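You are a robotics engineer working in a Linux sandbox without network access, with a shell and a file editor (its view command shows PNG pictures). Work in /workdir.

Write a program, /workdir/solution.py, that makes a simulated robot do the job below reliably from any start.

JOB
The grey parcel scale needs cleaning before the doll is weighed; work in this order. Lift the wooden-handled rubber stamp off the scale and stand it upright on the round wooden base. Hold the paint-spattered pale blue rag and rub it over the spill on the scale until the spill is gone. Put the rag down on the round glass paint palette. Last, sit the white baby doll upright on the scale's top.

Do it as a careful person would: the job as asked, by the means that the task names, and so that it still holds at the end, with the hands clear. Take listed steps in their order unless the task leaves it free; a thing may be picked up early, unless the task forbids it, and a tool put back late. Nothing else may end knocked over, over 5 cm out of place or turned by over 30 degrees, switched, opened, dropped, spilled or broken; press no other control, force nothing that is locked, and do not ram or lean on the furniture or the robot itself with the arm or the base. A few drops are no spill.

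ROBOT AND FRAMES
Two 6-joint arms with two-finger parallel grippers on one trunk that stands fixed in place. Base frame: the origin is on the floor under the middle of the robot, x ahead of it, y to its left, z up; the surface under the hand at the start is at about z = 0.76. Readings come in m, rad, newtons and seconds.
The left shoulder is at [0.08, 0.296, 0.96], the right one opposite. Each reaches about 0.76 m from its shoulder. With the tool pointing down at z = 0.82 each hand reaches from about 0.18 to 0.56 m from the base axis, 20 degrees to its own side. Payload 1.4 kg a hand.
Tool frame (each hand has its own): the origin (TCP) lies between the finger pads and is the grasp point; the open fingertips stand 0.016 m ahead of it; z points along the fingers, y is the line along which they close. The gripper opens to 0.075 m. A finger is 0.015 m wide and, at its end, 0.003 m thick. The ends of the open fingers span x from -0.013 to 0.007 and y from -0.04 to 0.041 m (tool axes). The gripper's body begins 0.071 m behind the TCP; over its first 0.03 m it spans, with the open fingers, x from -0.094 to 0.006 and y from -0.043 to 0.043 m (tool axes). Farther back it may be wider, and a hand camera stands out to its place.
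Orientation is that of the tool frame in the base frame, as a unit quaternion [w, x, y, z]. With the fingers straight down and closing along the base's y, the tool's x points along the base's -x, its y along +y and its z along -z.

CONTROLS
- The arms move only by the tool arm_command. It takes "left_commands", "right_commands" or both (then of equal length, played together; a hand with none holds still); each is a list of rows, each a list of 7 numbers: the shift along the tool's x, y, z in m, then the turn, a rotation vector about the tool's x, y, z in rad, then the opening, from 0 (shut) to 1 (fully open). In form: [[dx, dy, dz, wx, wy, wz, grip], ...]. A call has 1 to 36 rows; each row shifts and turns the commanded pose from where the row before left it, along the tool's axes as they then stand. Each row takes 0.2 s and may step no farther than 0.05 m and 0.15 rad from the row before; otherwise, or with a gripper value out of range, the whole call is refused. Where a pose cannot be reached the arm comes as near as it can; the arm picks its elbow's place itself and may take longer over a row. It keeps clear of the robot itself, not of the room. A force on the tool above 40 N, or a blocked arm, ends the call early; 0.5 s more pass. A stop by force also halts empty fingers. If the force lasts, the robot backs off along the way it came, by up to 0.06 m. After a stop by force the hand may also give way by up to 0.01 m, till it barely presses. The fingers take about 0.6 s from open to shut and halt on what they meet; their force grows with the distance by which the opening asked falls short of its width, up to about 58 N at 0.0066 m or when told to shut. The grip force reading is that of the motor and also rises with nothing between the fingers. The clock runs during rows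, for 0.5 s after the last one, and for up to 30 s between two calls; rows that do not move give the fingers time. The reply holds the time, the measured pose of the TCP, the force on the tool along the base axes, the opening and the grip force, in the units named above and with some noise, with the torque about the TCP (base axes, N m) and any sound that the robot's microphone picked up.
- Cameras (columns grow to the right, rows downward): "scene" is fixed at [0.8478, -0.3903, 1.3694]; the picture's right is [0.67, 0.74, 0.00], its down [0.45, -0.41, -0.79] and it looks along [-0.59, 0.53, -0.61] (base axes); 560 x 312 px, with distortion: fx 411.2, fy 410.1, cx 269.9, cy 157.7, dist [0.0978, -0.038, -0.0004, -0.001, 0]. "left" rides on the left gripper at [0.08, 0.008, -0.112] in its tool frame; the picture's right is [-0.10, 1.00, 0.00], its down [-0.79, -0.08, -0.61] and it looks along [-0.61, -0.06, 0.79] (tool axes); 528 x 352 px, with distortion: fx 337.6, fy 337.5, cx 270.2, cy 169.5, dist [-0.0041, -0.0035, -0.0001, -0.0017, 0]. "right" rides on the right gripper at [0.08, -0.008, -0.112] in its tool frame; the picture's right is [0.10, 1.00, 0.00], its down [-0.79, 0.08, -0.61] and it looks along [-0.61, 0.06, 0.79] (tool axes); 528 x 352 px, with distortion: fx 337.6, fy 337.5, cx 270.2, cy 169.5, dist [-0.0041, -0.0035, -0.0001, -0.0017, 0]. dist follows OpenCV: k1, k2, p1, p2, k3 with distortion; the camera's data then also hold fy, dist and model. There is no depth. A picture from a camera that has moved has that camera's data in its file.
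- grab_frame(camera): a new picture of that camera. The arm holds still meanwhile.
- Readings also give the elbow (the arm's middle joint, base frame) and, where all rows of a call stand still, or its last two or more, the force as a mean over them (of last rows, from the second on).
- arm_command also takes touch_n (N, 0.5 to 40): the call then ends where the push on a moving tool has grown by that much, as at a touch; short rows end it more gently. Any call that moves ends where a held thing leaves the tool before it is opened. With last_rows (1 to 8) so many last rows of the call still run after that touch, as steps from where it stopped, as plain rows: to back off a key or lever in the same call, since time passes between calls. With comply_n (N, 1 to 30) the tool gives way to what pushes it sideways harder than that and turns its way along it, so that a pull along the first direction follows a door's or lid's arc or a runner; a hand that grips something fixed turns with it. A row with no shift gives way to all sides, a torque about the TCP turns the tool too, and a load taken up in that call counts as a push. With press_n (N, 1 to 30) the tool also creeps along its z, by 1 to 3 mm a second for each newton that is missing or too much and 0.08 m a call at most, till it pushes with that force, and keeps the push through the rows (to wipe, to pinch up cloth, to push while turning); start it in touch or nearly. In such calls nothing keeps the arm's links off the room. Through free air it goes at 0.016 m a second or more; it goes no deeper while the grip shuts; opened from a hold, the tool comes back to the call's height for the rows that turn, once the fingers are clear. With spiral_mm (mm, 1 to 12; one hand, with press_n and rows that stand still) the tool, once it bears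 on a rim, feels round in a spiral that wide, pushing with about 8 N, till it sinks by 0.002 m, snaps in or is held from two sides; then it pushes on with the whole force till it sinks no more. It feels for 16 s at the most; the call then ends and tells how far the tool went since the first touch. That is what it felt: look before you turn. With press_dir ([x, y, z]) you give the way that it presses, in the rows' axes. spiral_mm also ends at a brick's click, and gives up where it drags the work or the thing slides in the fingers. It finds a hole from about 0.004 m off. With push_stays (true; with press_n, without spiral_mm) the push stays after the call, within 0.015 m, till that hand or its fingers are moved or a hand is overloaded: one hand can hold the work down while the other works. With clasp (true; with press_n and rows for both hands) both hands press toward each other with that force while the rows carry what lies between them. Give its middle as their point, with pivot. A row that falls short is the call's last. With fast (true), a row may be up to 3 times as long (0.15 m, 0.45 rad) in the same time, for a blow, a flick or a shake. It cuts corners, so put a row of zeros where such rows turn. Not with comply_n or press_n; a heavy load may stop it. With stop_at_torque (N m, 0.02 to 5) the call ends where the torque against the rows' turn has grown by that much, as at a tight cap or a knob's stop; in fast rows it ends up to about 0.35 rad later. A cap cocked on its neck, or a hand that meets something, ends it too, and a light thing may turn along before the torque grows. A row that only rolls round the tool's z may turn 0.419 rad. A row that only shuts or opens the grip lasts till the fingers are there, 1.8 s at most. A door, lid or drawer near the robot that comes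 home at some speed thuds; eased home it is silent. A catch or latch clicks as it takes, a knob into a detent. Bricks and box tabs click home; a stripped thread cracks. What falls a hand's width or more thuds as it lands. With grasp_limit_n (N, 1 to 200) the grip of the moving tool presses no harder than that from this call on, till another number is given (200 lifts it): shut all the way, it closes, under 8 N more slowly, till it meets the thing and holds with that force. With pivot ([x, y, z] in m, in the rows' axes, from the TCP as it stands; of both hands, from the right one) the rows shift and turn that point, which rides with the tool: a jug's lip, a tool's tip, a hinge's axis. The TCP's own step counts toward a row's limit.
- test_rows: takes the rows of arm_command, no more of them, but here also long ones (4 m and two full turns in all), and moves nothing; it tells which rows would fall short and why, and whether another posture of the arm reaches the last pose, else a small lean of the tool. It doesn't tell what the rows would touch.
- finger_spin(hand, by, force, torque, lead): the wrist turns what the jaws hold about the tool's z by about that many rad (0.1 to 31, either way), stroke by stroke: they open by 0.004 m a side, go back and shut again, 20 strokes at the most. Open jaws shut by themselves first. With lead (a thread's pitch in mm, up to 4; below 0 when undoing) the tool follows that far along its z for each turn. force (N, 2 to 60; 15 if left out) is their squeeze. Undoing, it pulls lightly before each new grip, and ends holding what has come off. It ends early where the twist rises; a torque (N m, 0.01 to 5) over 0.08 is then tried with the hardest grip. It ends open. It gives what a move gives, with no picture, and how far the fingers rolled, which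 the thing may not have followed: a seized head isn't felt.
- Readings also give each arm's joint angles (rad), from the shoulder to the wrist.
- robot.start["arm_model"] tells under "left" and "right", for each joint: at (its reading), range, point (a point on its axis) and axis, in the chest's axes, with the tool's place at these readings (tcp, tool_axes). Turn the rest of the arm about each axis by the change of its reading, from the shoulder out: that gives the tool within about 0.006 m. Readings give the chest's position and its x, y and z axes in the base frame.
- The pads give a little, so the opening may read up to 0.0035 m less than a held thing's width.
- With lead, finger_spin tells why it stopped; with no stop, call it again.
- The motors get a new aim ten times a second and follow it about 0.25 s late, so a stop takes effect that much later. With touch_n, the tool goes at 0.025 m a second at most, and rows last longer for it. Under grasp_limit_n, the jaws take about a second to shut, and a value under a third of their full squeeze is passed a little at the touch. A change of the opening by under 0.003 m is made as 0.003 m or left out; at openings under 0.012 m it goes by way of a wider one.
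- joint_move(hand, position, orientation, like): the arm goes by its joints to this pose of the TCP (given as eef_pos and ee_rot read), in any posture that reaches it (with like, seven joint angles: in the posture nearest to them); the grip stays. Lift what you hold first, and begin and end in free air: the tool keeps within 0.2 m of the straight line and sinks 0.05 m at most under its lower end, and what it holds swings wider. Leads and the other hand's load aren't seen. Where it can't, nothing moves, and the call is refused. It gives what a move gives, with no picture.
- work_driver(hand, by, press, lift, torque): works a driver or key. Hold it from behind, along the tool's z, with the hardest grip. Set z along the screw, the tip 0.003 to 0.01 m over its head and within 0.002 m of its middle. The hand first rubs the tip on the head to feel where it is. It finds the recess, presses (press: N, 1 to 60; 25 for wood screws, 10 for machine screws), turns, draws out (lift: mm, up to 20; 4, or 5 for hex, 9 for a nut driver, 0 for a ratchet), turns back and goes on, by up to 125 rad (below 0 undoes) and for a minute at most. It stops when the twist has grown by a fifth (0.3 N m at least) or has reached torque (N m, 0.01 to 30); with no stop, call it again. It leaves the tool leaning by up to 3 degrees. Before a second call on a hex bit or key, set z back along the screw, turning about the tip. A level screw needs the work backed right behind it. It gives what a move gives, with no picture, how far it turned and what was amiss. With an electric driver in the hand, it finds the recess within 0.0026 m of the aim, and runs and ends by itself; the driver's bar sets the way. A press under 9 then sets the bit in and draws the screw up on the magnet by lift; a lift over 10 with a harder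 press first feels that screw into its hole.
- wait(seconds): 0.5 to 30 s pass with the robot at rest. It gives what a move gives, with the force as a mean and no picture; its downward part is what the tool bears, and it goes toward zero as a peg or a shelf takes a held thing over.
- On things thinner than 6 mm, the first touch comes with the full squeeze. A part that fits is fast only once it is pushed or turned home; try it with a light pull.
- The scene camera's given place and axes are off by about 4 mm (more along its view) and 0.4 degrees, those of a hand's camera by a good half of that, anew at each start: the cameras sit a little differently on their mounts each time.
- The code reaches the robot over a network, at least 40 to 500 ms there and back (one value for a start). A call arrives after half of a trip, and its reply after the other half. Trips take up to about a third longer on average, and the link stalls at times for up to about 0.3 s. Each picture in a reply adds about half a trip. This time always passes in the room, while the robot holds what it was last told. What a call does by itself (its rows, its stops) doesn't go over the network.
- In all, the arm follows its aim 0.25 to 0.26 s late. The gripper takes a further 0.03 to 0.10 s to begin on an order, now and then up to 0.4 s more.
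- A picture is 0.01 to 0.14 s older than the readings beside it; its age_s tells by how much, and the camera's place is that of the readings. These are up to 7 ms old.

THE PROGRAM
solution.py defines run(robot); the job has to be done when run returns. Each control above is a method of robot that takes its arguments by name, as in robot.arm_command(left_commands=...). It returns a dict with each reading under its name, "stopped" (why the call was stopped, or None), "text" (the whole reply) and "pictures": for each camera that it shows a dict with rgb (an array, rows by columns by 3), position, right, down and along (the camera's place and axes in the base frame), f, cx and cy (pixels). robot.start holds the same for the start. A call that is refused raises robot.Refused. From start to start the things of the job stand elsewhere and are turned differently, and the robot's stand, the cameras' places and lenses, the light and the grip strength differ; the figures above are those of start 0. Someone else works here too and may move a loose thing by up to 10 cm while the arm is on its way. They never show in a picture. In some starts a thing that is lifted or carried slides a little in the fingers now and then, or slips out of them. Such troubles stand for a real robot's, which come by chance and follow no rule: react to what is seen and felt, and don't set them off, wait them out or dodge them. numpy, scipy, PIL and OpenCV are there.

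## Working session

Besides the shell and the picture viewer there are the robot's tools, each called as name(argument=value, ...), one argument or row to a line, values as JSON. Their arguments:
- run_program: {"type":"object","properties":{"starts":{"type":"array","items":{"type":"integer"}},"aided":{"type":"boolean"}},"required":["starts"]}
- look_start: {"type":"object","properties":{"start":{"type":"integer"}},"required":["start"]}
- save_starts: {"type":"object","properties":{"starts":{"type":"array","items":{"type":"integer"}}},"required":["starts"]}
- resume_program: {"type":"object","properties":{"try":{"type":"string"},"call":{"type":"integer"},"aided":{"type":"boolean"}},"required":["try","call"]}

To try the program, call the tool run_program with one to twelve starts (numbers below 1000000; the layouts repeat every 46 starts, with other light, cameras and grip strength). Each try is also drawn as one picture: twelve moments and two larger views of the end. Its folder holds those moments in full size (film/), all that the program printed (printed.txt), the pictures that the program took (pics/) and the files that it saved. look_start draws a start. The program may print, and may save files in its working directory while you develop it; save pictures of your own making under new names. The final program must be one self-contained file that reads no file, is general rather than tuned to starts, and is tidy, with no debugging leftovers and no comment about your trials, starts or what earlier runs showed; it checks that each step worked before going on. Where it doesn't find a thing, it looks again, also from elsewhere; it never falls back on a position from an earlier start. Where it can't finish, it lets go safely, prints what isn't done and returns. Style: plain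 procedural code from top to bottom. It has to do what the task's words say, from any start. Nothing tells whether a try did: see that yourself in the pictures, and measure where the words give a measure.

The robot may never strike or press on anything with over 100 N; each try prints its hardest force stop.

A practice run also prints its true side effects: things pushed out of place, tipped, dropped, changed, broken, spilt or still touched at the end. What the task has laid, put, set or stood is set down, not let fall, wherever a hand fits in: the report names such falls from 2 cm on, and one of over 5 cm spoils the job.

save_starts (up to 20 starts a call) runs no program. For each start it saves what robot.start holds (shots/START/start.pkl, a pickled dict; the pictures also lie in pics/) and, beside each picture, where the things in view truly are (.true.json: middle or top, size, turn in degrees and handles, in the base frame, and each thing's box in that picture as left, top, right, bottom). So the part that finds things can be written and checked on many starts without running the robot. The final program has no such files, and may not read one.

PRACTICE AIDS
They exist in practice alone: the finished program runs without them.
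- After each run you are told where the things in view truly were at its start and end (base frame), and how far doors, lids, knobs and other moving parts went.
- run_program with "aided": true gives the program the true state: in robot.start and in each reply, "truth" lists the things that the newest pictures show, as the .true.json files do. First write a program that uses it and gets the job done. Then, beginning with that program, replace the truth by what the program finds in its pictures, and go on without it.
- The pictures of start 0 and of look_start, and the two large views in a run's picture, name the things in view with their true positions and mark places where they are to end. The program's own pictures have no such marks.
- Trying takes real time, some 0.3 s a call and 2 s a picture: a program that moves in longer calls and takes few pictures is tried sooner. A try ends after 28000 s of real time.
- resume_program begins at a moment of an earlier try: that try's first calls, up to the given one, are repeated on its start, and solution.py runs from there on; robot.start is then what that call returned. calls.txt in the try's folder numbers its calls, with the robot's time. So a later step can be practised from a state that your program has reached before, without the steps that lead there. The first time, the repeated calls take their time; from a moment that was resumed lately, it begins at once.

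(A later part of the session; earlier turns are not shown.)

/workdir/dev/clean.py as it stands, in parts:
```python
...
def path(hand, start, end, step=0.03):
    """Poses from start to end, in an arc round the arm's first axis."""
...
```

run_program(
  starts=[4084,5001,5005,5008,5012,5016,5019,5023,5027,5031,5035,5042],
)

```text
start 4084: the program ran to its end; ended at 212 s after 173 calls; force stops 0; side effects: none; picture: runs/054_start4084/film.png
truly, at the start (base frame, m): rubber stamp middle [0.353, 0.137, 0.817], turned -63.0 degrees; display base top [0.407, -0.159, 0.771], turned -37.0 degrees; paint rag middle [0.253, 0.358, 0.761], its own corners [[0.143, 0.451, 0.761], [0.158, 0.254, 0.761], [0.356, 0.268, 0.761], [0.341, 0.465, 0.761]], 100% lying open; glass lid palette middle [0.52, 0.356, 0.768], turned -88.0 degrees; baby doll middle [0.215, -0.072, 0.795], turned -122.0 degrees; parcel scale pan top [0.298, 0.12, 0.778], turned -90.0 degrees; doll head middle [0.217, -0.073, 0.86], turned to -0.0 degrees (shut 0.0, open 90.0); doll left arm middle [0.249, -0.053, 0.805], turned to -0.0 degrees (shut 0.0, open 60.0); doll right arm middle [0.212, -0.111, 0.805], turned to -0.0 degrees (shut 0.0, open 60.0); doll left leg middle [0.255, -0.067, 0.771], turned to -0.0 degrees (shut 0.0, open 80.0); doll right leg middle [0.228, -0.11, 0.771], turned to -0.0 degrees (shut 0.0, open 80.0); parcel scale tare button middle [0.194, 0.065, 0.779], slid to -0.0 (shut 0.0, open 0.002); parcel scale middle [0.28, 0.12, 0.769], turned -90.0 degrees; display base middle [0.407, -0.159, 0.766], turned -37.0 degrees; silicone finger cap middle [0.448, 0.507, 0.767], turned 161.0 degrees; moss bag middle [0.529, 0.09, 0.77]
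truly, at the end (base frame, m): rubber stamp middle [0.406, -0.16, 0.811], turned -96.0 degrees; display base top [0.407, -0.159, 0.771], turned -37.0 degrees; paint rag middle [0.513, 0.351, 0.788], its own corners [[0.577, 0.349, 0.772], [0.493, 0.345, 0.775], [0.491, 0.375, 0.775], [0.566, 0.392, 0.772]], 22% lying open; glass lid palette middle [0.52, 0.356, 0.768], turned -88.0 degrees; baby doll middle [0.3, 0.126, 0.813], turned -106.0 degrees; silicone finger cap middle [0.448, 0.507, 0.767], turned 161.0 degrees; doll head middle [0.302, 0.125, 0.878], turned to 6.8 degrees (shut 0.0, open 90.0); doll left arm middle [0.327, 0.154, 0.823], turned to -0.0 degrees (shut 0.0, open 60.0); silicone finger cap middle [0.5, 0.523, 0.767], turned -137.0 degrees; doll left leg middle [0.337, 0.142, 0.789], turned to -0.0 degrees (shut 0.0, open 80.0); parcel scale middle [0.28, 0.12, 0.769], turned -90.0 degrees; doll right arm middle [0.308, 0.087, 0.823], turned to -0.0 degrees (shut 0.0, open 60.0); doll right leg middle [0.323, 0.093, 0.789], turned to -0.0 degrees (shut 0.0, open 80.0); display base middle [0.407, -0.159, 0.766], turned -37.0 degrees; silicone finger cap middle [0.53, 0.601, 0.767], turned -161.0 degrees; parcel scale tare button middle [0.194, 0.065, 0.779], slid to -0.0 (shut 0.0, open 0.002)
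truly, parts that move: doll head turns from 0 (shut) to 90 (open) degrees: -0 at the start, -0 to 7.1 on the way, 6.8 at the end; doll left arm turns from 0 (shut) to 60 (open) degrees: -0 at the start, -0 to -0 on the way, -0 at the end; doll right arm turns from 0 (shut) to 60 (open) degrees: -0 at the start, -0 to -0 on the way, -0 at the end; doll left leg turns from 0 (shut) to 80 (open) degrees: -0 at the start, -0 to -0 on the way, -0 at the end; doll right leg turns from 0 (shut) to 80 (open) degrees: -0 at the start, -0 to -0 on the way, -0 at the end; parcel scale tare button slides from 0 (shut) to 2 (open) mm: -0 at the start, -0 to -0 on the way, -0 at the end; glue gun trigger turns from 0 (shut) to 17 (open) degrees: -0 at the start, -0 to -0 on the way, -0 at the end; glue gun stand turns from 70 (shut) to 0 (open) degrees: 0 at the start, 0 to 0 on the way, 0 at the end
Done: find the things
Done: stand the stamp on the wooden base
Done: wipe the spill off the scale
Done: put the rag on the palette
Done: sit the doll on the scale

start 5001: the program ran to its end; ended at 96 s after 90 calls; force stops 0; side effects: none; picture: runs/054_start5001/film.png
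truly, at the start (base frame, m): rubber stamp middle [0.339, 0.083, 0.817], turned -34.0 degrees; display base top [0.473, -0.11, 0.771], turned 117.0 degrees; paint rag middle [0.253, 0.308, 0.761], its own corners [[0.143, 0.401, 0.761], [0.158, 0.204, 0.761], [0.356, 0.218, 0.761], [0.341, 0.415, 0.761]], 100% lying open; glass lid palette middle [0.491, 0.323, 0.768], turned -76.0 degrees; baby doll middle [0.317, -0.245, 0.795], turned 67.0 degrees; parcel scale pan top [0.298, 0.07, 0.778], turned -90.0 degrees; parcel scale middle [0.28, 0.07, 0.769], turned -90.0 degrees; doll head middle [0.315, -0.244, 0.86], turned to 0.0 degrees (shut 0.0, open 90.0); doll right arm middle [0.314, -0.206, 0.805], turned to -0.0 degrees (shut 0.0, open 60.0); doll right leg middle [0.299, -0.209, 0.771], turned to 0.0 degrees (shut 0.0, open 80.0); doll left arm middle [0.286, -0.27, 0.805], turned to -0.0 degrees (shut 0.0, open 60.0); moss bag middle [0.529, 0.04, 0.77]; display base middle [0.473, -0.11, 0.766], turned 117.0 degrees; doll left leg middle [0.278, -0.256, 0.771], turned to 0.0 degrees (shut 0.0, open 80.0); glue trimming middle [0.602, 0.138, 0.761], its own corners [[0.588, 0.151, 0.761], [0.603, 0.132, 0.761], [0.614, 0.13, 0.761], [0.615, 0.137, 0.761]], 100% lying open; silicone finger cap middle [0.448, 0.458, 0.767], turned 161.0 degrees
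truly, at the end (base frame, m): rubber stamp middle [0.471, -0.114, 0.811], turned -64.0 degrees; display base top [0.473, -0.11, 0.771], turned 117.0 degrees; paint rag middle [0.253, 0.308, 0.761], its own corners [[0.143, 0.401, 0.761], [0.158, 0.204, 0.761], [0.356, 0.218, 0.761], [0.341, 0.415, 0.761]], 100% lying open; glass lid palette middle [0.491, 0.323, 0.768], turned -76.0 degrees; baby doll middle [0.317, -0.245, 0.795], turned 67.0 degrees; parcel scale pan top [0.298, 0.07, 0.778], turned -90.0 degrees; doll head middle [0.315, -0.244, 0.86], turned to 0.0 degrees (shut 0.0, open 90.0); doll left arm middle [0.286, -0.27, 0.805], turned to -0.0 degrees (shut 0.0, open 60.0); doll left leg middle [0.278, -0.256, 0.771], turned to 0.0 degrees (shut 0.0, open 80.0); doll right arm middle [0.314, -0.206, 0.805], turned to -0.0 degrees (shut 0.0, open 60.0); silicone finger cap middle [0.448, 0.458, 0.767], turned 161.0 degrees; doll right leg middle [0.299, -0.209, 0.771], turned to 0.0 degrees (shut 0.0, open 80.0); silicone finger cap middle [0.5, 0.473, 0.767], turned -137.0 degrees; glue gun trigger middle [0.563, 0.6, 0.777], turned to -0.0 degrees (shut 0.0, open 17.0); parcel scale middle [0.28, 0.07, 0.769], turned -90.0 degrees; hot glue gun middle [0.579, 0.592, 0.777], turned -30.0 degrees
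truly, parts that move: doll head turns from 0 (shut) to 90 (open) degrees: 0 at the start, 0 to 0 on the way, 0 at the end; doll right arm turns from 0 (shut) to 60 (open) degrees: -0 at the start, -0 to -0 on the way, -0 at the end; doll right leg turns from 0 (shut) to 80 (open) degrees: 0 at the start, 0 to 0 on the way, 0 at the end; doll left arm turns from 0 (shut) to 60 (open) degrees: -0 at the start, -0 to -0 on the way, -0 at the end; doll left leg turns from 0 (shut) to 80 (open) degrees: 0 at the start, 0 to 0 on the way, 0 at the end; glue gun trigger turns from 0 (shut) to 17 (open) degrees: -0 at the start, -0 to -0 on the way, -0 at the end; parcel scale tare button slides from 0 (shut) to 2 (open) mm: -0 at the start, -0 to -0 on the way, -0 at the end
Done: find the things
Done: stand the stamp on the wooden base
Not done: wipe the spill off the scale
Not done: put the rag on the palette
Not done: sit the doll on the scale

start 5005: the program ran to its end; ended at 240 s after 181 calls; force stops 0; side effects: none; picture: runs/054_start5005/film.png
truly, at the start (base frame, m): rubber stamp middle [0.345, 0.132, 0.817], turned -136.0 degrees; display base top [0.574, -0.095, 0.771], turned -73.0 degrees; paint rag middle [0.253, 0.358, 0.761], its own corners [[0.143, 0.451, 0.761], [0.158, 0.254, 0.761], [0.356, 0.268, 0.761], [0.341, 0.465, 0.761]], 100% lying open; glass lid palette middle [0.504, 0.3, 0.768], turned 170.0 degrees; baby doll middle [0.392, -0.143, 0.795], turned 113.0 degrees; parcel scale pan top [0.298, 0.12, 0.778], turned -90.0 degrees; doll head middle [0.39, -0.144, 0.86], turned to -0.0 degrees (shut 0.0, open 90.0); doll right arm middle [0.362, -0.118, 0.805], turned to -0.0 degrees (shut 0.0, open 60.0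); doll right leg middle [0.353, -0.131, 0.771], turned to -0.0 degrees (shut 0.0, open 80.0); doll left arm middle [0.388, -0.182, 0.805], turned to -0.0 degrees (shut 0.0, open 60.0); parcel scale middle [0.28, 0.12, 0.769], turned -90.0 degrees; doll left leg middle [0.373, -0.179, 0.771], turned to -0.0 degrees (shut 0.0, open 80.0); silicone finger cap middle [0.448, 0.507, 0.767], turned 161.0 degrees; glue trimming middle [0.602, 0.188, 0.761], its own corners [[0.588, 0.2, 0.761], [0.603, 0.182, 0.761], [0.614, 0.18, 0.761], [0.616, 0.187, 0.761]], 100% lying open; moss bag middle [0.529, 0.09, 0.77]; silicone finger cap middle [0.5, 0.523, 0.767], turned -137.0 degrees
truly, at the end (base frame, m): rubber stamp middle [0.574, -0.093, 0.811], turned -136.0 degrees; display base top [0.574, -0.095, 0.771], turned -73.0 degrees; paint rag middle [0.499, 0.306, 0.785], its own corners [[0.485, 0.312, 0.777], [0.453, 0.299, 0.773], [0.548, 0.331, 0.773], [0.569, 0.342, 0.771]], 23% lying open; glass lid palette middle [0.504, 0.3, 0.768], turned 170.0 degrees; baby doll middle [0.299, 0.116, 0.813], turned 151.0 degrees; silicone finger cap middle [0.448, 0.507, 0.767], turned 161.0 degrees; silicone finger cap middle [0.5, 0.523, 0.767], turned -137.0 degrees; doll head middle [0.298, 0.115, 0.878], turned to -0.0 degrees (shut 0.0, open 90.0); doll right arm middle [0.26, 0.117, 0.823], turned to -0.0 degrees (shut 0.0, open 60.0); parcel scale middle [0.28, 0.12, 0.769], turned -90.0 degrees; silicone finger cap middle [0.53, 0.601, 0.767], turned -161.0 degrees; doll right leg middle [0.262, 0.102, 0.789], turned to 0.0 degrees (shut 0.0, open 80.0); doll left arm middle [0.321, 0.083, 0.823], turned to -0.0 degrees (shut 0.0, open 60.0); doll left leg middle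 [0.306, 0.077, 0.789], turned to 0.0 degrees (shut 0.0, open 80.0); glue gun trigger middle [0.563, 0.649, 0.777], turned to -0.0 degrees (shut 0.0, open 17.0); parcel scale tare button middle [0.194, 0.065, 0.779], slid to -0.0 (shut 0.0, open 0.002)
truly, parts that move: doll head turns from 0 (shut) to 90 (open) degrees: -0 at the start, -0 to -0 on the way, -0 at the end; doll right arm turns from 0 (shut) to 60 (open) degrees: -0 at the start, -0 to -0 on the way, -0 at the end; doll right leg turns from 0 (shut) to 80 (open) degrees: -0 at the start, -0 to -0 on the way, 0 at the end; doll left arm turns from 0 (shut) to 60 (open) degrees: -0 at the start, -0 to -0 on the way, -0 at the end; doll left leg turns from 0 (shut) to 80 (open) degrees: -0 at the start, -0 to -0 on the way, 0 at the end; glue gun trigger turns from 0 (shut) to 17 (open) degrees: -0 at the start, -0 to -0 on the way, -0 at the end; parcel scale tare button slides from 0 (shut) to 2 (open) mm: -0 at the start, -0 to -0 on the way, -0 at the end
Done: find the things
Done: stand the stamp on the wooden base
Done: wipe the spill off the scale
Done: put the rag on the palette
Done: sit the doll on the scale

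start 5008: the program ran to its end; ended at 225 s after 181 calls; force stops 0; side effects: none; picture: runs/054_start5008/film.png
truly, at the start (base frame, m): rubber stamp middle [0.335, 0.127, 0.817], turned -160.0 degrees; display base top [0.479, -0.129, 0.771], turned -176.0 degrees; paint rag middle [0.253, 0.358, 0.761], its own corners [[0.143, 0.451, 0.761], [0.158, 0.254, 0.761], [0.356, 0.268, 0.761], [0.341, 0.465, 0.761]], 100% lying open; glass lid palette middle [0.501, 0.32, 0.768], turned 174.0 degrees; baby doll middle [0.33, -0.08, 0.795], turned -141.0 degrees; parcel scale pan top [0.298, 0.12, 0.778], turned -90.0 degrees; doll head middle [0.331, -0.082, 0.86], turned to 0.0 degrees (shut 0.0, open 90.0); doll right arm middle [0.315, -0.116, 0.805], turned to -0.0 degrees (shut 0.0, open 60.0); doll left arm middle [0.368, -0.072, 0.805], turned to -0.0 degrees (shut 0.0, open 60.0); parcel scale tare button middle [0.194, 0.065, 0.779], slid to -0.0 (shut 0.0, open 0.002); doll right leg middle [0.33, -0.12, 0.771], turned to -0.0 degrees (shut 0.0, open 80.0); doll left leg middle [0.369, -0.088, 0.771], turned to -0.0 degrees (shut 0.0, open 80.0); parcel scale middle [0.28, 0.12, 0.769], turned -90.0 degrees; display base middle [0.479, -0.129, 0.766], turned -176.0 degrees; silicone finger cap middle [0.448, 0.507, 0.767], turned 161.0 degrees; moss bag middle [0.529, 0.09, 0.77]
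truly, at the end (base frame, m): rubber stamp middle [0.475, -0.127, 0.811], turned -178.0 degrees; display base top [0.479, -0.129, 0.771], turned -176.0 degrees; paint rag middle [0.495, 0.327, 0.785], its own corners [[0.479, 0.315, 0.776], [0.459, 0.271, 0.771], [0.559, 0.367, 0.77], [0.493, 0.39, 0.77]], 28% lying open; glass lid palette middle [0.501, 0.32, 0.768], turned 174.0 degrees; baby doll middle [0.302, 0.125, 0.813], turned -119.0 degrees; silicone finger cap middle [0.448, 0.507, 0.767], turned 161.0 degrees; doll head middle [0.304, 0.124, 0.878], turned to -0.0 degrees (shut 0.0, open 90.0); doll left arm middle [0.335, 0.147, 0.823], turned to -0.0 degrees (shut 0.0, open 60.0); silicone finger cap middle [0.5, 0.523, 0.767], turned -137.0 degrees; doll left leg middle [0.341, 0.132, 0.789], turned to 0.0 degrees (shut 0.0, open 80.0); parcel scale middle [0.28, 0.12, 0.769], turned -90.0 degrees; doll right arm middle [0.301, 0.086, 0.823], turned to -0.0 degrees (shut 0.0, open 60.0); silicone finger cap middle [0.53, 0.601, 0.767], turned -161.0 degrees; doll right leg middle [0.317, 0.088, 0.789], turned to 0.0 degrees (shut 0.0, open 80.0); glue gun trigger middle [0.563, 0.649, 0.777], turned to -0.0 degrees (shut 0.0, open 17.0); yarn end middle [0.612, 0.54, 0.761], its own corners [[0.602, 0.558, 0.761], [0.616, 0.519, 0.761], [0.62, 0.52, 0.761], [0.613, 0.547, 0.761]], 100% lying open
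truly, parts that move: doll head turns from 0 (shut) to 90 (open) degrees: 0 at the start, 0 to 0 on the way, -0 at the end; doll right arm turns from 0 (shut) to 60 (open) degrees: -0 at the start, -0 to -0 on the way, -0 at the end; doll left arm turns from 0 (shut) to 60 (open) degrees: -0 at the start, -0 to -0 on the way, -0 at the end; parcel scale tare button slides from 0 (shut) to 2 (open) mm: -0 at the start, -0 to -0 on the way, -0 at the end; doll right leg turns from 0 (shut) to 80 (open) degrees: -0 at the start, -0 to -0 on the way, 0 at the end; doll left leg turns from 0 (shut) to 80 (open) degrees: -0 at the start, -0 to -0 on the way, 0 at the end; glue gun trigger turns from 0 (shut) to 17 (open) degrees: -0 at the start, -0 to -0 on the way, -0 at the end; glue gun switch slides from 0 (shut) to 8 (open) mm: 8 at the start, 8 to 8 on the way, 8 at the end
Done: find the things
Done: stand the stamp on the wooden base
Done: wipe the spill off the scale
Done: put the rag on the palette
Done: sit the doll on the scale

start 5012: the program ran to its end; ended at 221 s after 179 calls; force stops 0; side effects: none; picture: runs/054_start5012/film.png
truly, at the start (base frame, m): rubber stamp middle [0.356, 0.125, 0.817], turned -159.0 degrees; display base top [0.487, -0.053, 0.771], turned 155.0 degrees; paint rag middle [0.253, 0.358, 0.761], its own corners [[0.143, 0.451, 0.761], [0.158, 0.254, 0.761], [0.356, 0.268, 0.761], [0.341, 0.465, 0.761]], 100% lying open; glass lid palette middle [0.481, 0.343, 0.768], turned -91.0 degrees; baby doll middle [0.294, -0.119, 0.795], turned 103.0 degrees; parcel scale pan top [0.298, 0.12, 0.778], turned -90.0 degrees; doll head middle [0.292, -0.119, 0.86], turned to 0.0 degrees (shut 0.0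, open 90.0); doll right arm middle [0.268, -0.089, 0.805], turned to -0.0 degrees (shut 0.0, open 60.0); doll right leg middle [0.258, -0.101, 0.771], turned to -0.0 degrees (shut 0.0, open 80.0); doll left arm middle [0.284, -0.157, 0.805], turned to -0.0 degrees (shut 0.0, open 60.0); parcel scale tare button middle [0.194, 0.065, 0.779], slid to -0.0 (shut 0.0, open 0.002); doll left leg middle [0.269, -0.151, 0.771], turned to -0.0 degrees (shut 0.0, open 80.0); parcel scale middle [0.28, 0.12, 0.769], turned -90.0 degrees; display base middle [0.487, -0.053, 0.766], turned 155.0 degrees; moss bag middle [0.529, 0.09, 0.77]; silicone finger cap middle [0.448, 0.507, 0.767], turned 161.0 degrees
truly, at the end (base frame, m): rubber stamp middle [0.486, -0.054, 0.811], turned 177.0 degrees; display base top [0.487, -0.053, 0.771], turned 155.0 degrees; paint rag middle [0.485, 0.327, 0.791], its own corners [[0.486, 0.333, 0.787], [0.462, 0.297, 0.778], [0.457, 0.334, 0.776], [0.564, 0.361, 0.761]], 22% lying open; glass lid palette middle [0.481, 0.343, 0.768], turned -91.0 degrees; baby doll middle [0.298, 0.119, 0.813], turned 127.0 degrees; parcel scale pan top [0.298, 0.12, 0.778], turned -90.0 degrees; doll head middle [0.297, 0.117, 0.878], turned to -0.1 degrees (shut 0.0, open 90.0); silicone finger cap middle [0.448, 0.507, 0.767], turned 161.0 degrees; doll right leg middle [0.258, 0.121, 0.789], turned to -0.0 degrees (shut 0.0, open 80.0); parcel scale middle [0.28, 0.12, 0.769], turned -90.0 degrees; silicone finger cap middle [0.5, 0.523, 0.767], turned -137.0 degrees; doll left arm middle [0.304, 0.08, 0.823], turned to -0.0 degrees (shut 0.0, open 60.0); doll left leg middle [0.288, 0.08, 0.789], turned to 0.0 degrees (shut 0.0, open 80.0); parcel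 scale tare button middle [0.194, 0.065, 0.779], slid to -0.0 (shut 0.0, open 0.002); silicone finger cap middle [0.53, 0.601, 0.767], turned -161.0 degrees
truly, parts that move: doll head turns from 0 (shut) to 90 (open) degrees: 0 at the start, -0.1 to 0 on the way, -0.1 at the end; doll right arm turns from 0 (shut) to 60 (open) degrees: -0 at the start, -0 to -0 on the way, -0 at the end; doll right leg turns from 0 (shut) to 80 (open) degrees: -0 at the start, -0 to -0 on the way, -0 at the end; doll left arm turns from 0 (shut) to 60 (open) degrees: -0 at the start, -0 to -0 on the way, -0 at the end; parcel scale tare button slides from 0 (shut) to 2 (open) mm: -0 at the start, -0 to -0 on the way, -0 at the end; doll left leg turns from 0 (shut) to 80 (open) degrees: -0 at the start, -0 to -0 on the way, 0 at the end; glue gun trigger turns from 0 (shut) to 17 (open) degrees: -0 at the start, -0 to -0 on the way, -0 at the end
Done: find the things
Done: stand the stamp on the wooden base
Done: wipe the spill off the scale
Done: put the rag on the palette
Done: sit the doll on the scale

start 5016: the program ran to its end; ended at 273 s after 187 calls; force stops 0; side effects: none; picture: runs/054_start5016/film.png
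truly, at the start (base frame, m): rubber stamp middle [0.433, 0.107, 0.817], turned -140.0 degrees; display base top [0.647, -0.09, 0.771], turned -123.0 degrees; paint rag middle [0.353, 0.358, 0.761], its own corners [[0.243, 0.451, 0.761], [0.258, 0.254, 0.761], [0.456, 0.268, 0.761], [0.441, 0.465, 0.761]], 100% lying open; glass lid palette middle [0.585, 0.366, 0.768], turned 14.0 degrees; baby doll middle [0.287, -0.089, 0.795], turned 123.0 degrees; parcel scale pan top [0.398, 0.12, 0.778], turned -90.0 degrees; doll head middle [0.285, -0.09, 0.86], turned to -0.0 degrees (shut 0.0, open 90.0); doll right arm middle [0.253, -0.07, 0.805], turned to -0.0 degrees (shut 0.0, open 60.0); doll left arm middle [0.291, -0.128, 0.805], turned to -0.0 degrees (shut 0.0, open 60.0); parcel scale middle [0.38, 0.12, 0.769], turned -90.0 degrees; doll right leg middle [0.247, -0.085, 0.771], turned to 0.0 degrees (shut 0.0, open 80.0); doll left leg middle [0.275, -0.127, 0.771], turned to 0.0 degrees (shut 0.0, open 80.0); parcel scale tare button middle [0.294, 0.065, 0.779], slid to -0.0 (shut 0.0, open 0.002); moss bag middle [0.629, 0.09, 0.77]; silicone finger cap middle [0.548, 0.507, 0.767], turned 161.0 degrees; display base middle [0.647, -0.09, 0.766], turned -123.0 degrees
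truly, at the end (base frame, m): rubber stamp middle [0.648, -0.093, 0.811], turned -151.0 degrees; display base top [0.647, -0.09, 0.771], turned -123.0 degrees; paint rag middle [0.579, 0.371, 0.788], its own corners [[0.533, 0.378, 0.773], [0.547, 0.334, 0.774], [0.625, 0.344, 0.774], [0.644, 0.352, 0.772]], 25% lying open; glass lid palette middle [0.585, 0.366, 0.768], turned 14.0 degrees; baby doll middle [0.402, 0.128, 0.813], turned 134.0 degrees; doll right arm middle [0.365, 0.141, 0.823], turned to -0.0 degrees (shut 0.0, open 60.0); doll head middle [0.401, 0.127, 0.878], turned to -1.3 degrees (shut 0.0, open 90.0); silicone finger cap middle [0.548, 0.507, 0.767], turned 161.0 degrees; doll right leg middle [0.362, 0.125, 0.789], turned to 0.0 degrees (shut 0.0, open 80.0); parcel scale middle [0.38, 0.12, 0.769], turned -90.0 degrees; doll left arm middle [0.413, 0.091, 0.823], turned to -0.0 degrees (shut 0.0, open 60.0); silicone finger cap middle [0.6, 0.523, 0.767], turned -137.0 degrees; parcel scale tare button middle [0.294, 0.065, 0.779], slid to -0.0 (shut 0.0, open 0.002); doll left leg middle [0.398, 0.088, 0.789], turned to 0.0 degrees (shut 0.0, open 80.0)
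truly, parts that move: doll head turns from 0 (shut) to 90 (open) degrees: -0 at the start, -1.3 to -0 on the way, -1.3 at the end; doll right arm turns from 0 (shut) to 60 (open) degrees: -0 at the start, -0 to -0 on the way, -0 at the end; doll left arm turns from 0 (shut) to 60 (open) degrees: -0 at the start, -0 to -0 on the way, -0 at the end; doll right leg turns from 0 (shut) to 80 (open) degrees: 0 at the start, 0 to 0 on the way, 0 at the end; doll left leg turns from 0 (shut) to 80 (open) degrees: 0 at the start, 0 to 0 on the way, 0 at the end; parcel scale tare button slides from 0 (shut) to 2 (open) mm: -0 at the start, -0 to -0 on the way, -0 at the end; glue gun trigger turns from 0 (shut) to 17 (open) degrees: -0 at the start, -0 to -0 on the way, -0 at the end; glue gun stand turns from 70 (shut) to 0 (open) degrees: 0 at the start, 0 to 0 on the way, 0 at the end
Done: find the things
Done: stand the stamp on the wooden base
Done: wipe the spill off the scale
Done: put the rag on the palette
Done: sit the doll on the scale

start 5019: the program ran to its end; ended at 264 s after 186 calls; force stops 0; side effects: none; picture: runs/054_start5019/film.png
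truly, at the start (base frame, m): rubber stamp middle [0.39, 0.117, 0.817], turned 79.0 degrees; display base top [0.568, -0.029, 0.771], turned -72.0 degrees; paint rag middle [0.303, 0.358, 0.761], its own corners [[0.193, 0.451, 0.761], [0.208, 0.254, 0.761], [0.406, 0.268, 0.761], [0.391, 0.465, 0.761]], 100% lying open; glass lid palette middle [0.527, 0.359, 0.768], turned -85.0 degrees; baby doll middle [0.365, -0.024, 0.795], turned -172.0 degrees; parcel scale pan top [0.348, 0.12, 0.778], turned -90.0 degrees; doll head middle [0.365, -0.026, 0.86], turned to -0.0 degrees (shut 0.0, open 90.0); doll right arm middle [0.333, -0.047, 0.805], turned to -0.0 degrees (shut 0.0, open 60.0); parcel scale tare button middle [0.244, 0.065, 0.779], slid to -0.0 (shut 0.0, open 0.002); doll right leg middle [0.344, -0.059, 0.771], turned to -0.0 degrees (shut 0.0, open 80.0); doll left arm middle [0.402, -0.037, 0.805], turned to -0.0 degrees (shut 0.0, open 60.0); doll left leg middle [0.395, -0.051, 0.771], turned to -0.0 degrees (shut 0.0, open 80.0); parcel scale middle [0.33, 0.12, 0.769], turned -90.0 degrees; display base middle [0.568, -0.029, 0.766], turned -72.0 degrees; moss bag middle [0.579, 0.09, 0.77]; silicone finger cap middle [0.498, 0.507, 0.767], turned 161.0 degrees
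truly, at the end (base frame, m): rubber stamp middle [0.575, -0.036, 0.811], turned 108.0 degrees; display base top [0.568, -0.029, 0.771], turned -72.0 degrees; paint rag middle [0.519, 0.372, 0.786], its own corners [[0.478, 0.342, 0.773], [0.472, 0.356, 0.774], [0.579, 0.341, 0.773], [0.549, 0.418, 0.774]], 26% lying open; glass lid palette middle [0.527, 0.359, 0.768], turned -85.0 degrees; baby doll middle [0.355, 0.127, 0.813], turned -157.0 degrees; doll head middle [0.356, 0.125, 0.878], turned to -0.1 degrees (shut 0.0, open 90.0); silicone finger cap middle [0.498, 0.507, 0.767], turned 161.0 degrees; doll right arm middle [0.33, 0.097, 0.823], turned to -0.0 degrees (shut 0.0, open 60.0); doll left arm middle [0.394, 0.123, 0.823], turned to -0.0 degrees (shut 0.0, open 60.0); parcel scale middle [0.33, 0.12, 0.769], turned -90.0 degrees; silicone finger cap middle [0.55, 0.523, 0.767], turned -137.0 degrees; doll right leg middle [0.344, 0.088, 0.789], turned to 0.0 degrees (shut 0.0, open 80.0); doll left leg middle [0.391, 0.108, 0.789], turned to 0.0 degrees (shut 0.0, open 80.0); silicone finger cap middle [0.58, 0.601, 0.767], turned -161.0 degrees
truly, parts that move: doll head turns from 0 (shut) to 90 (open) degrees: -0 at the start, -0.1 to -0 on the way, -0.1 at the end; doll right arm turns from 0 (shut) to 60 (open) degrees: -0 at the start, -0 to -0 on the way, -0 at the end; parcel scale tare button slides from 0 (shut) to 2 (open) mm: -0 at the start, -0 to -0 on the way, -0 at the end; doll right leg turns from 0 (shut) to 80 (open) degrees: -0 at the start, -0 to -0 on the way, 0 at the end; doll left arm turns from 0 (shut) to 60 (open) degrees: -0 at the start, -0 to -0 on the way, -0 at the end; doll left leg turns from 0 (shut) to 80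 (open) degrees: -0 at the start, -0 to -0 on the way, 0 at the end; loaded glue stick slides from 0 (shut) to 110 (open) mm: 0 at the start, 0 to 0 on the way, 0 at the end
Done: find the things
Done: stand the stamp on the wooden base
Done: wipe the spill off the scale
Done: put the rag on the palette
Done: sit the doll on the scale

start 5023: the program ran to its end; ended at 268 s after 184 calls; force stops 0; side effects: none; picture: runs/054_start5023/film.png
truly, at the start (base frame, m): rubber stamp middle [0.504, 0.086, 0.817], turned -64.0 degrees; display base top [0.644, -0.08, 0.771], turned -72.0 degrees; paint rag middle [0.403, 0.308, 0.761], its own corners [[0.293, 0.401, 0.761], [0.308, 0.204, 0.761], [0.506, 0.218, 0.761], [0.491, 0.415, 0.761]], 100% lying open; glass lid palette middle [0.653, 0.289, 0.768], turned 15.0 degrees; baby doll middle [0.304, -0.191, 0.795], turned 98.0 degrees; parcel scale pan top [0.448, 0.07, 0.778], turned -90.0 degrees; doll head middle [0.302, -0.191, 0.86], turned to -0.0 degrees (shut 0.0, open 90.0); doll right arm middle [0.281, -0.159, 0.805], turned to -0.0 degrees (shut 0.0, open 60.0); doll right leg middle [0.27, -0.17, 0.771], turned to 0.0 degrees (shut 0.0, open 80.0); doll left arm middle [0.29, -0.228, 0.805], turned to -0.0 degrees (shut 0.0, open 60.0); parcel scale tare button middle [0.344, 0.015, 0.779], slid to -0.0 (shut 0.0, open 0.002); doll left leg middle [0.277, -0.22, 0.771], turned to 0.0 degrees (shut 0.0, open 80.0); parcel scale middle [0.43, 0.07, 0.769], turned -90.0 degrees; display base middle [0.644, -0.08, 0.766], turned -72.0 degrees; silicone finger cap middle [0.598, 0.458, 0.767], turned 161.0 degrees; moss bag middle [0.679, 0.04, 0.77]
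truly, at the end (base frame, m): rubber stamp middle [0.644, -0.076, 0.811], turned -84.0 degrees; display base top [0.644, -0.08, 0.771], turned -72.0 degrees; paint rag middle [0.635, 0.263, 0.786], its own corners [[0.589, 0.291, 0.771], [0.609, 0.259, 0.773], [0.695, 0.247, 0.772], [0.709, 0.31, 0.782]], 23% lying open; glass lid palette middle [0.653, 0.289, 0.768], turned 15.0 degrees; baby doll middle [0.453, 0.073, 0.813], turned 118.0 degrees; parcel scale pan top [0.448, 0.07, 0.778], turned -90.0 degrees; silicone finger cap middle [0.598, 0.458, 0.767], turned 161.0 degrees; doll head middle [0.451, 0.072, 0.878], turned to -0.6 degrees (shut 0.0, open 90.0); doll right leg middle [0.414, 0.081, 0.789], turned to 0.0 degrees (shut 0.0, open 80.0)
truly, parts that move: doll head turns from 0 (shut) to 90 (open) degrees: -0 at the start, -0.6 to -0 on the way, -0.6 at the end; doll right arm turns from 0 (shut) to 60 (open) degrees: -0 at the start, -0 to -0 on the way, -0 at the end; doll right leg turns from 0 (shut) to 80 (open) degrees: 0 at the start, 0 to 0 on the way, 0 at the end; doll left arm turns from 0 (shut) to 60 (open) degrees: -0 at the start, -0 to -0 on the way, -0 at the end; parcel scale tare button slides from 0 (shut) to 2 (open) mm: -0 at the start, -0 to -0 on the way, -0 at the end; doll left leg turns from 0 (shut) to 80 (open) degrees: 0 at the start, 0 to 0 on the way, 0 at the end
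Done: find the things
Done: stand the stamp on the wooden base
Done: wipe the spill off the scale
Done: put the rag on the palette
Done: sit the doll on the scale

start 5027: the program ran to its end; ended at 229 s after 180 calls; force stops 0; side effects: none; picture: runs/054_start5027/film.png
truly, at the start (base frame, m): rubber stamp middle [0.357, 0.119, 0.817], turned -99.0 degrees; display base top [0.52, -0.066, 0.771], turned 46.0 degrees; paint rag middle [0.253, 0.358, 0.761], its own corners [[0.143, 0.451, 0.761], [0.158, 0.254, 0.761], [0.356, 0.268, 0.761], [0.341, 0.465, 0.761]], 100% lying open; glass lid palette middle [0.515, 0.368, 0.768], turned -93.0 degrees; baby doll middle [0.231, -0.064, 0.795], turned -108.0 degrees; parcel scale pan top [0.298, 0.12, 0.778], turned -90.0 degrees; doll head middle [0.233, -0.065, 0.86], turned to 0.0 degrees (shut 0.0, open 90.0); doll left arm middle [0.259, -0.037, 0.805], turned to -0.0 degrees (shut 0.0, open 60.0); doll right arm middle [0.238, -0.103, 0.805], turned to -0.0 degrees (shut 0.0, open 60.0); doll left leg middle [0.268, -0.049, 0.771], turned to -0.0 degrees (shut 0.0, open 80.0); doll right leg middle [0.253, -0.098, 0.771], turned to -0.0 degrees (shut 0.0, open 80.0); parcel scale tare button middle [0.194, 0.065, 0.779], slid to -0.0 (shut 0.0, open 0.002); parcel scale middle [0.28, 0.12, 0.769], turned -90.0 degrees; display base middle [0.52, -0.066, 0.766], turned 46.0 degrees; moss bag middle [0.529, 0.09, 0.77]; silicone finger cap middle [0.448, 0.507, 0.767], turned 161.0 degrees
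truly, at the end (base frame, m): rubber stamp middle [0.512, -0.071, 0.811], turned -125.0 degrees; display base top [0.52, -0.066, 0.771], turned 46.0 degrees; paint rag middle [0.518, 0.368, 0.787], its own corners [[0.562, 0.361, 0.774], [0.468, 0.35, 0.779], [0.469, 0.375, 0.776], [0.57, 0.384, 0.772]], 22% lying open; glass lid palette middle [0.515, 0.368, 0.768], turned -93.0 degrees; baby doll middle [0.298, 0.117, 0.813], turned -100.0 degrees; silicone finger cap middle [0.448, 0.507, 0.767], turned 161.0 degrees; doll left arm middle [0.322, 0.148, 0.823], turned to -0.0 degrees (shut 0.0, open 60.0); doll head middle [0.3, 0.117, 0.878], turned to 0.1 degrees (shut 0.0, open 90.0); silicone finger cap middle [0.5, 0.523, 0.767], turned -137.0 degrees; doll left leg middle [0.333, 0.137, 0.789], turned to 0.0 degrees (shut 0.0, open 80.0); parcel scale middle [0.28, 0.12, 0.769], turned -90.0 degrees; doll right arm middle [0.31, 0.08, 0.823], turned to -0.0 degrees (shut 0.0, open 60.0); doll right leg middle [0.324, 0.087, 0.789], turned to 0.0 degrees (shut 0.0, open 80.0); silicone finger cap middle [0.53, 0.601, 0.767], turned -161.0 degrees
truly, parts that move: doll head turns from 0 (shut) to 90 (open) degrees: 0 at the start, 0 to 0.1 on the way, 0.1 at the end; doll left arm turns from 0 (shut) to 60 (open) degrees: -0 at the start, -0 to -0 on the way, -0 at the end; doll right arm turns from 0 (shut) to 60 (open) degrees: -0 at the start, -0 to -0 on the way, -0 at the end; doll left leg turns from 0 (shut) to 80 (open) degrees: -0 at the start, -0 to -0 on the way, 0 at the end; doll right leg turns from 0 (shut) to 80 (open) degrees: -0 at the start, -0 to -0 on the way, 0 at the end; parcel scale tare button slides from 0 (shut) to 2 (open)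 mm: -0 at the start, -0 to -0 on the way, -0 at the end; loaded glue stick slides from 0 (shut) to 110 (open) mm: 0 at the start, 0 to 0 on the way, 0 at the end
Done: find the things
Done: stand the stamp on the wooden base
Done: wipe the spill off the scale
Done: put the rag on the palette
Done: sit the doll on the scale

start 5031: the program ran to its end; ended at 226 s after 169 calls; force stops 0; side effects: none; picture: runs/054_start5031/film.png
truly, at the start (base frame, m): rubber stamp middle [0.339, 0.131, 0.817], turned 94.0 degrees; display base top [0.524, -0.14, 0.771], turned 81.0 degrees; paint rag middle [0.253, 0.358, 0.761], its own corners [[0.143, 0.451, 0.761], [0.158, 0.254, 0.761], [0.356, 0.268, 0.761], [0.341, 0.465, 0.761]], 100% lying open; glass lid palette middle [0.495, 0.369, 0.768], turned -13.0 degrees; baby doll middle [0.357, -0.217, 0.795], turned -52.0 degrees; parcel scale pan top [0.298, 0.12, 0.778], turned -90.0 degrees; doll left arm middle [0.35, -0.178, 0.805], turned to -0.0 degrees (shut 0.0, open 60.0); doll head middle [0.359, -0.216, 0.86], turned to 0.0 degrees (shut 0.0, open 90.0); parcel scale middle [0.28, 0.12, 0.769], turned -90.0 degrees; doll left leg middle [0.366, -0.178, 0.771], turned to -0.0 degrees (shut 0.0, open 80.0); doll right arm middle [0.393, -0.233, 0.805], turned to -0.0 degrees (shut 0.0, open 60.0); doll right leg middle [0.397, -0.218, 0.771], turned to -0.0 degrees (shut 0.0, open 80.0); moss bag middle [0.529, 0.09, 0.77]; display base middle [0.524, -0.14, 0.766], turned 81.0 degrees; glue trimming middle [0.602, 0.188, 0.761], its own corners [[0.588, 0.2, 0.761], [0.603, 0.182, 0.761], [0.614, 0.18, 0.761], [0.616, 0.187, 0.761]], 100% lying open; silicone finger cap middle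 [0.448, 0.507, 0.767], turned 161.0 degrees
truly, at the end (base frame, m): rubber stamp middle [0.513, -0.146, 0.811], turned 24.0 degrees; display base top [0.524, -0.14, 0.771], turned 81.0 degrees; paint rag middle [0.473, 0.352, 0.789], its own corners [[0.501, 0.339, 0.778], [0.499, 0.409, 0.775], [0.45, 0.356, 0.78], [0.528, 0.345, 0.775]], 23% lying open; glass lid palette middle [0.495, 0.369, 0.768], turned -13.0 degrees; baby doll middle [0.292, 0.097, 0.813], turned -7.0 degrees; parcel scale pan top [0.298, 0.12, 0.778], turned -90.0 degrees; silicone finger cap middle [0.448, 0.507, 0.767], turned 161.0 degrees; doll left arm middle [0.26, 0.119, 0.823], turned to -0.0 degrees (shut 0.0, open 60.0); silicone finger cap middle [0.5, 0.523, 0.767], turned -137.0 degrees; doll head middle [0.292, 0.099, 0.878], turned to -0.0 degrees (shut 0.0, open 90.0); doll left leg middle [0.27, 0.131, 0.789], turned to 0.0 degrees (shut 0.0, open 80.0); doll right arm middle [0.328, 0.111, 0.823], turned to -0.0 degrees (shut 0.0, open 60.0); doll right leg middle [0.321, 0.125, 0.789], turned to 0.0 degrees (shut 0.0, open 80.0); parcel scale middle [0.28, 0.12, 0.769], turned -90.0 degrees; silicone finger cap middle [0.53, 0.601, 0.767], turned -161.0 degrees; parcel scale tare button middle [0.194, 0.065, 0.779], slid to -0.0 (shut 0.0, open 0.002)
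truly, parts that move: doll left arm turns from 0 (shut) to 60 (open) degrees: -0 at the start, -0 to -0 on the way, -0 at the end; doll head turns from 0 (shut) to 90 (open) degrees: 0 at the start, 0 to 0 on the way, -0 at the end; doll left leg turns from 0 (shut) to 80 (open) degrees: -0 at the start, -0 to -0 on the way, 0 at the end; doll right arm turns from 0 (shut) to 60 (open) degrees: -0 at the start, -0 to -0 on the way, -0 at the end; doll right leg turns from 0 (shut) to 80 (open) degrees: -0 at the start, -0 to -0 on the way, 0 at the end; parcel scale tare button slides from 0 (shut) to 2 (open) mm: -0 at the start, -0 to -0 on the way, -0 at the end; glue gun stand turns from 70 (shut) to 0 (open) degrees: 0 at the start, 0 to 0 on the way, 0 at the end; glue gun trigger turns from 0 (shut) to 17 (open) degrees: -0 at the start, -0 to -0 on the way, -0 at the end
Done: find the things
Done: stand the stamp on the wooden base
Done: wipe the spill off the scale
Done: put the rag on the palette
Done: sit the doll on the scale

start 5035: the program ran to its end; ended at 276 s after 213 calls; force stops 0; side effects: none; picture: runs/054_start5035/film.png
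truly, at the start (base frame, m): rubber stamp middle [0.357, 0.073, 0.817], turned 74.0 degrees; display base top [0.516, -0.143, 0.771], turned -122.0 degrees; paint rag middle [0.253, 0.308, 0.761], its own corners [[0.143, 0.401, 0.761], [0.158, 0.204, 0.761], [0.356, 0.218, 0.761], [0.341, 0.415, 0.761]], 100% lying open; glass lid palette middle [0.484, 0.292, 0.768], turned 75.0 degrees; baby doll middle [0.228, -0.196, 0.795], turned 173.0 degrees; parcel scale pan top [0.298, 0.07, 0.778], turned -90.0 degrees; doll head middle [0.228, -0.198, 0.86], turned to -0.0 degrees (shut 0.0, open 90.0); doll left arm middle [0.26, -0.218, 0.805], turned to -0.0 degrees (shut 0.0, open 60.0); parcel scale tare button middle [0.194, 0.015, 0.779], slid to -0.0 (shut 0.0, open 0.002); parcel scale middle [0.28, 0.07, 0.769], turned -90.0 degrees; doll left leg middle [0.25, -0.23, 0.771], turned to -0.0 degrees (shut 0.0, open 80.0); doll right leg middle [0.199, -0.224, 0.771], turned to -0.0 degrees (shut 0.0, open 80.0); display base middle [0.516, -0.143, 0.766], turned -122.0 degrees; moss bag middle [0.529, 0.04, 0.77]; silicone finger cap middle [0.448, 0.458, 0.767], turned 161.0 degrees; glue trimming middle [0.602, 0.138, 0.761], its own corners [[0.588, 0.151, 0.761], [0.603, 0.132, 0.761], [0.614, 0.13, 0.761], [0.615, 0.137, 0.761]], 100% lying open
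truly, at the end (base frame, m): rubber stamp middle [0.506, -0.144, 0.811], turned 43.0 degrees; display base top [0.516, -0.143, 0.771], turned -122.0 degrees; paint rag middle [0.488, 0.306, 0.787], its own corners [[0.454, 0.319, 0.774], [0.434, 0.303, 0.773], [0.554, 0.297, 0.77], [0.567, 0.349, 0.761]], 23% lying open; glass lid palette middle [0.484, 0.292, 0.768], turned 75.0 degrees; baby doll middle [0.298, 0.071, 0.813], turned -160.0 degrees; silicone finger cap middle [0.448, 0.458, 0.767], turned 161.0 degrees; silicone finger cap middle [0.5, 0.473, 0.767], turned -137.0 degrees; doll head middle [0.298, 0.069, 0.878], turned to -0.0 degrees (shut 0.0, open 90.0); silicone finger cap middle [0.53, 0.551, 0.767], turned -161.0 degrees; doll left arm middle [0.336, 0.065, 0.823], turned to -0.0 degrees (shut 0.0, open 60.0); doll right arm middle [0.271, 0.042, 0.823], turned to -0.0 degrees (shut 0.0, open 60.0); parcel scale middle [0.28, 0.07, 0.769], turned -90.0 degrees; doll left leg middle [0.332, 0.05, 0.789], turned to 0.0 degrees (shut 0.0, open 80.0); doll right leg middle [0.284, 0.033, 0.789], turned to 0.0 degrees (shut 0.0, open 80.0); glue gun trigger middle [0.563, 0.6, 0.777], turned to -0.0 degrees (shut 0.0, open 17.0); parcel scale tare button middle [0.194, 0.015, 0.779], slid to -0.0 (shut 0.0, open 0.002)
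truly, parts that move: doll head turns from 0 (shut) to 90 (open) degrees: -0 at the start, -0 to -0 on the way, -0 at the end; doll left arm turns from 0 (shut) to 60 (open) degrees: -0 at the start, -0 to -0 on the way, -0 at the end; parcel scale tare button slides from 0 (shut) to 2 (open) mm: -0 at the start, -0 to -0 on the way, -0 at the end; doll left leg turns from 0 (shut) to 80 (open) degrees: -0 at the start, -0 to -0 on the way, 0 at the end; doll right leg turns from 0 (shut) to 80 (open) degrees: -0 at the start, -0 to -0 on the way, 0 at the end; glue gun trigger turns from 0 (shut) to 17 (open) degrees: -0 at the start, -0 to -0 on the way, -0 at the end; doll right arm turns from 0 (shut) to 60 (open) degrees: -0 at the start, -0 to -0 on the way, -0 at the end
Done: find the things
Done: stand the stamp on the wooden base
Done: wipe the spill off the scale
Done: put the rag on the palette
Done: sit the doll on the scale

start 5042: the program ran to its end; ended at 210 s after 177 calls; force stops 0; side effects: none; picture: runs/054_start5042/film.png
truly, at the start (base frame, m): rubber stamp middle [0.342, 0.085, 0.817], turned 108.0 degrees; display base top [0.445, -0.134, 0.771], turned -94.0 degrees; paint rag middle [0.253, 0.308, 0.761], its own corners [[0.143, 0.401, 0.761], [0.158, 0.204, 0.761], [0.356, 0.218, 0.761], [0.341, 0.415, 0.761]], 100% lying open; glass lid palette middle [0.452, 0.292, 0.768], turned 178.0 degrees; baby doll middle [0.211, -0.187, 0.795], turned -22.0 degrees; parcel scale pan top [0.298, 0.07, 0.778], turned -90.0 degrees; doll head middle [0.212, -0.185, 0.86], turned to -0.0 degrees (shut 0.0, open 90.0); doll right arm middle [0.25, -0.183, 0.805], turned to -0.0 degrees (shut 0.0, open 60.0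); doll right leg middle [0.246, -0.168, 0.771], turned to -0.0 degrees (shut 0.0, open 80.0); doll left leg middle [0.199, -0.149, 0.771], turned to -0.0 degrees (shut 0.0, open 80.0); parcel scale middle [0.28, 0.07, 0.769], turned -90.0 degrees; display base middle [0.445, -0.134, 0.766], turned -94.0 degrees; silicone finger cap middle [0.448, 0.457, 0.767], turned 161.0 degrees; moss bag middle [0.529, 0.04, 0.77]; silicone finger cap middle [0.5, 0.473, 0.767], turned -137.0 degrees; glue trimming middle [0.602, 0.138, 0.761], its own corners [[0.588, 0.15, 0.761], [0.603, 0.132, 0.761], [0.614, 0.13, 0.761], [0.616, 0.137, 0.761]], 100% lying open
truly, at the end (base frame, m): rubber stamp middle [0.434, -0.14, 0.811], turned 78.0 degrees; display base top [0.445, -0.134, 0.771], turned -94.0 degrees; paint rag middle [0.462, 0.299, 0.788], its own corners [[0.426, 0.276, 0.775], [0.429, 0.259, 0.774], [0.521, 0.319, 0.77], [0.503, 0.338, 0.771]], 21% lying open; glass lid palette middle [0.452, 0.292, 0.768], turned 178.0 degrees; baby doll middle [0.297, 0.068, 0.813], turned -1.0 degrees; parcel scale pan top [0.298, 0.07, 0.778], turned -90.0 degrees; silicone finger cap middle [0.448, 0.457, 0.767], turned 161.0 degrees; silicone finger cap middle [0.5, 0.473, 0.767], turned -137.0 degrees; doll left arm middle [0.262, 0.086, 0.823], turned to -0.0 degrees (shut 0.0, open 60.0); doll head middle [0.297, 0.07, 0.878], turned to -0.2 degrees (shut 0.0, open 90.0); silicone finger cap middle [0.53, 0.551, 0.767], turned -161.0 degrees; doll right arm middle [0.332, 0.085, 0.823], turned to -0.0 degrees (shut 0.0, open 60.0); doll right leg middle [0.323, 0.098, 0.789], turned to 0.0 degrees (shut 0.0, open 80.0); parcel scale middle [0.28, 0.07, 0.769], turned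 -90.0 degrees; glue gun trigger middle [0.563, 0.599, 0.777], turned to -0.0 degrees (shut 0.0, open 17.0); display base middle [0.445, -0.134, 0.766], turned -94.0 degrees
truly, parts that move: doll head turns from 0 (shut) to 90 (open) degrees: -0 at the start, -0.2 to -0 on the way, -0.2 at the end; doll right arm turns from 0 (shut) to 60 (open) degrees: -0 at the start, -0 to -0 on the way, -0 at the end; doll right leg turns from 0 (shut) to 80 (open) degrees: -0 at the start, -0 to -0 on the way, 0 at the end; doll left leg turns from 0 (shut) to 80 (open) degrees: -0 at the start, -0 to -0 on the way, 0 at the end; glue gun trigger turns from 0 (shut) to 17 (open) degrees: -0 at the start, -0 to -0 on the way, -0 at the end; parcel scale tare button slides from 0 (shut) to 2 (open) mm: -0 at the start, -0 to -0 on the way, -0 at the end; doll left arm turns from 0 (shut) to 60 (open) degrees: -0 at the start, -0 to -0 on the way, -0 at the end
Done: find the things
Done: stand the stamp on the wooden base
Done: wipe the spill off the scale
Done: put the rag on the palette
Done: sit the doll on the scale
```

```bash
cd /workdir; cmp solution.py dev/clean.py && echo same; cd runs/054_start5001; tail -25 calls.txt; ls pics/*.png | xargs -n1 basename | tr '\n' ' '; cd /workdir/dev; python - <<'E'
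import cv2,numpy as np,glob,os
P=sorted(glob.glob('/workdir/runs/054_start5001/pics/*.png'))
P=P[:8]+P[-8:]
T=[]
for f in P:
    im=cv2.resize(cv2.imread(f),(375,240)); cv2.putText(im,os.path.basename(f)[:-4],(3,14),0,0.5,(0,255,255),1); T.append(im)
cv2.imwrite('m3.png',np.vstack([np.hstack(T[i:i+4]) for i in range(0,16,4)]))
E
```

```text
same
66 70.7 s arm_command
67 71.9 s arm_command
68 72.0 s grab_frame
69 75.3 s arm_command
70 78.0 s arm_command
71 78.1 s grab_frame
72 79.9 s arm_command
73 80.0 s grab_frame
74 81.7 s arm_command
75 81.8 s grab_frame
76 83.2 s arm_command
77 83.3 s grab_frame
78 85.0 s arm_command
79 85.1 s grab_frame
80 86.6 s arm_command
81 86.7 s grab_frame
82 88.2 s arm_command
83 88.2 s grab_frame
84 89.5 s arm_command
85 89.6 s grab_frame
86 91.2 s arm_command
87 91.3 s grab_frame
88 92.6 s arm_command
89 92.7 s grab_frame
90 96.0 s arm_command
000_left.png 000_right.png 000_scene.png 004_scene.png 006_left.png 010_left.png 013_left.png 017_right.png 020_right.png 023_right.png 025_right.png 027_right.png 028_right.png 029_right.png 037_right.png 038_right.png 039_right.png 042_right.png 045_right.png 052_right.png 053_scene.png 057_scene.png 079_right.png 083_left.png 085_left.png 087_left.png 090_left.png 092_left.png 094_left.png 096_left.png 099_left.png 101_left.png 103_left.png 
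```

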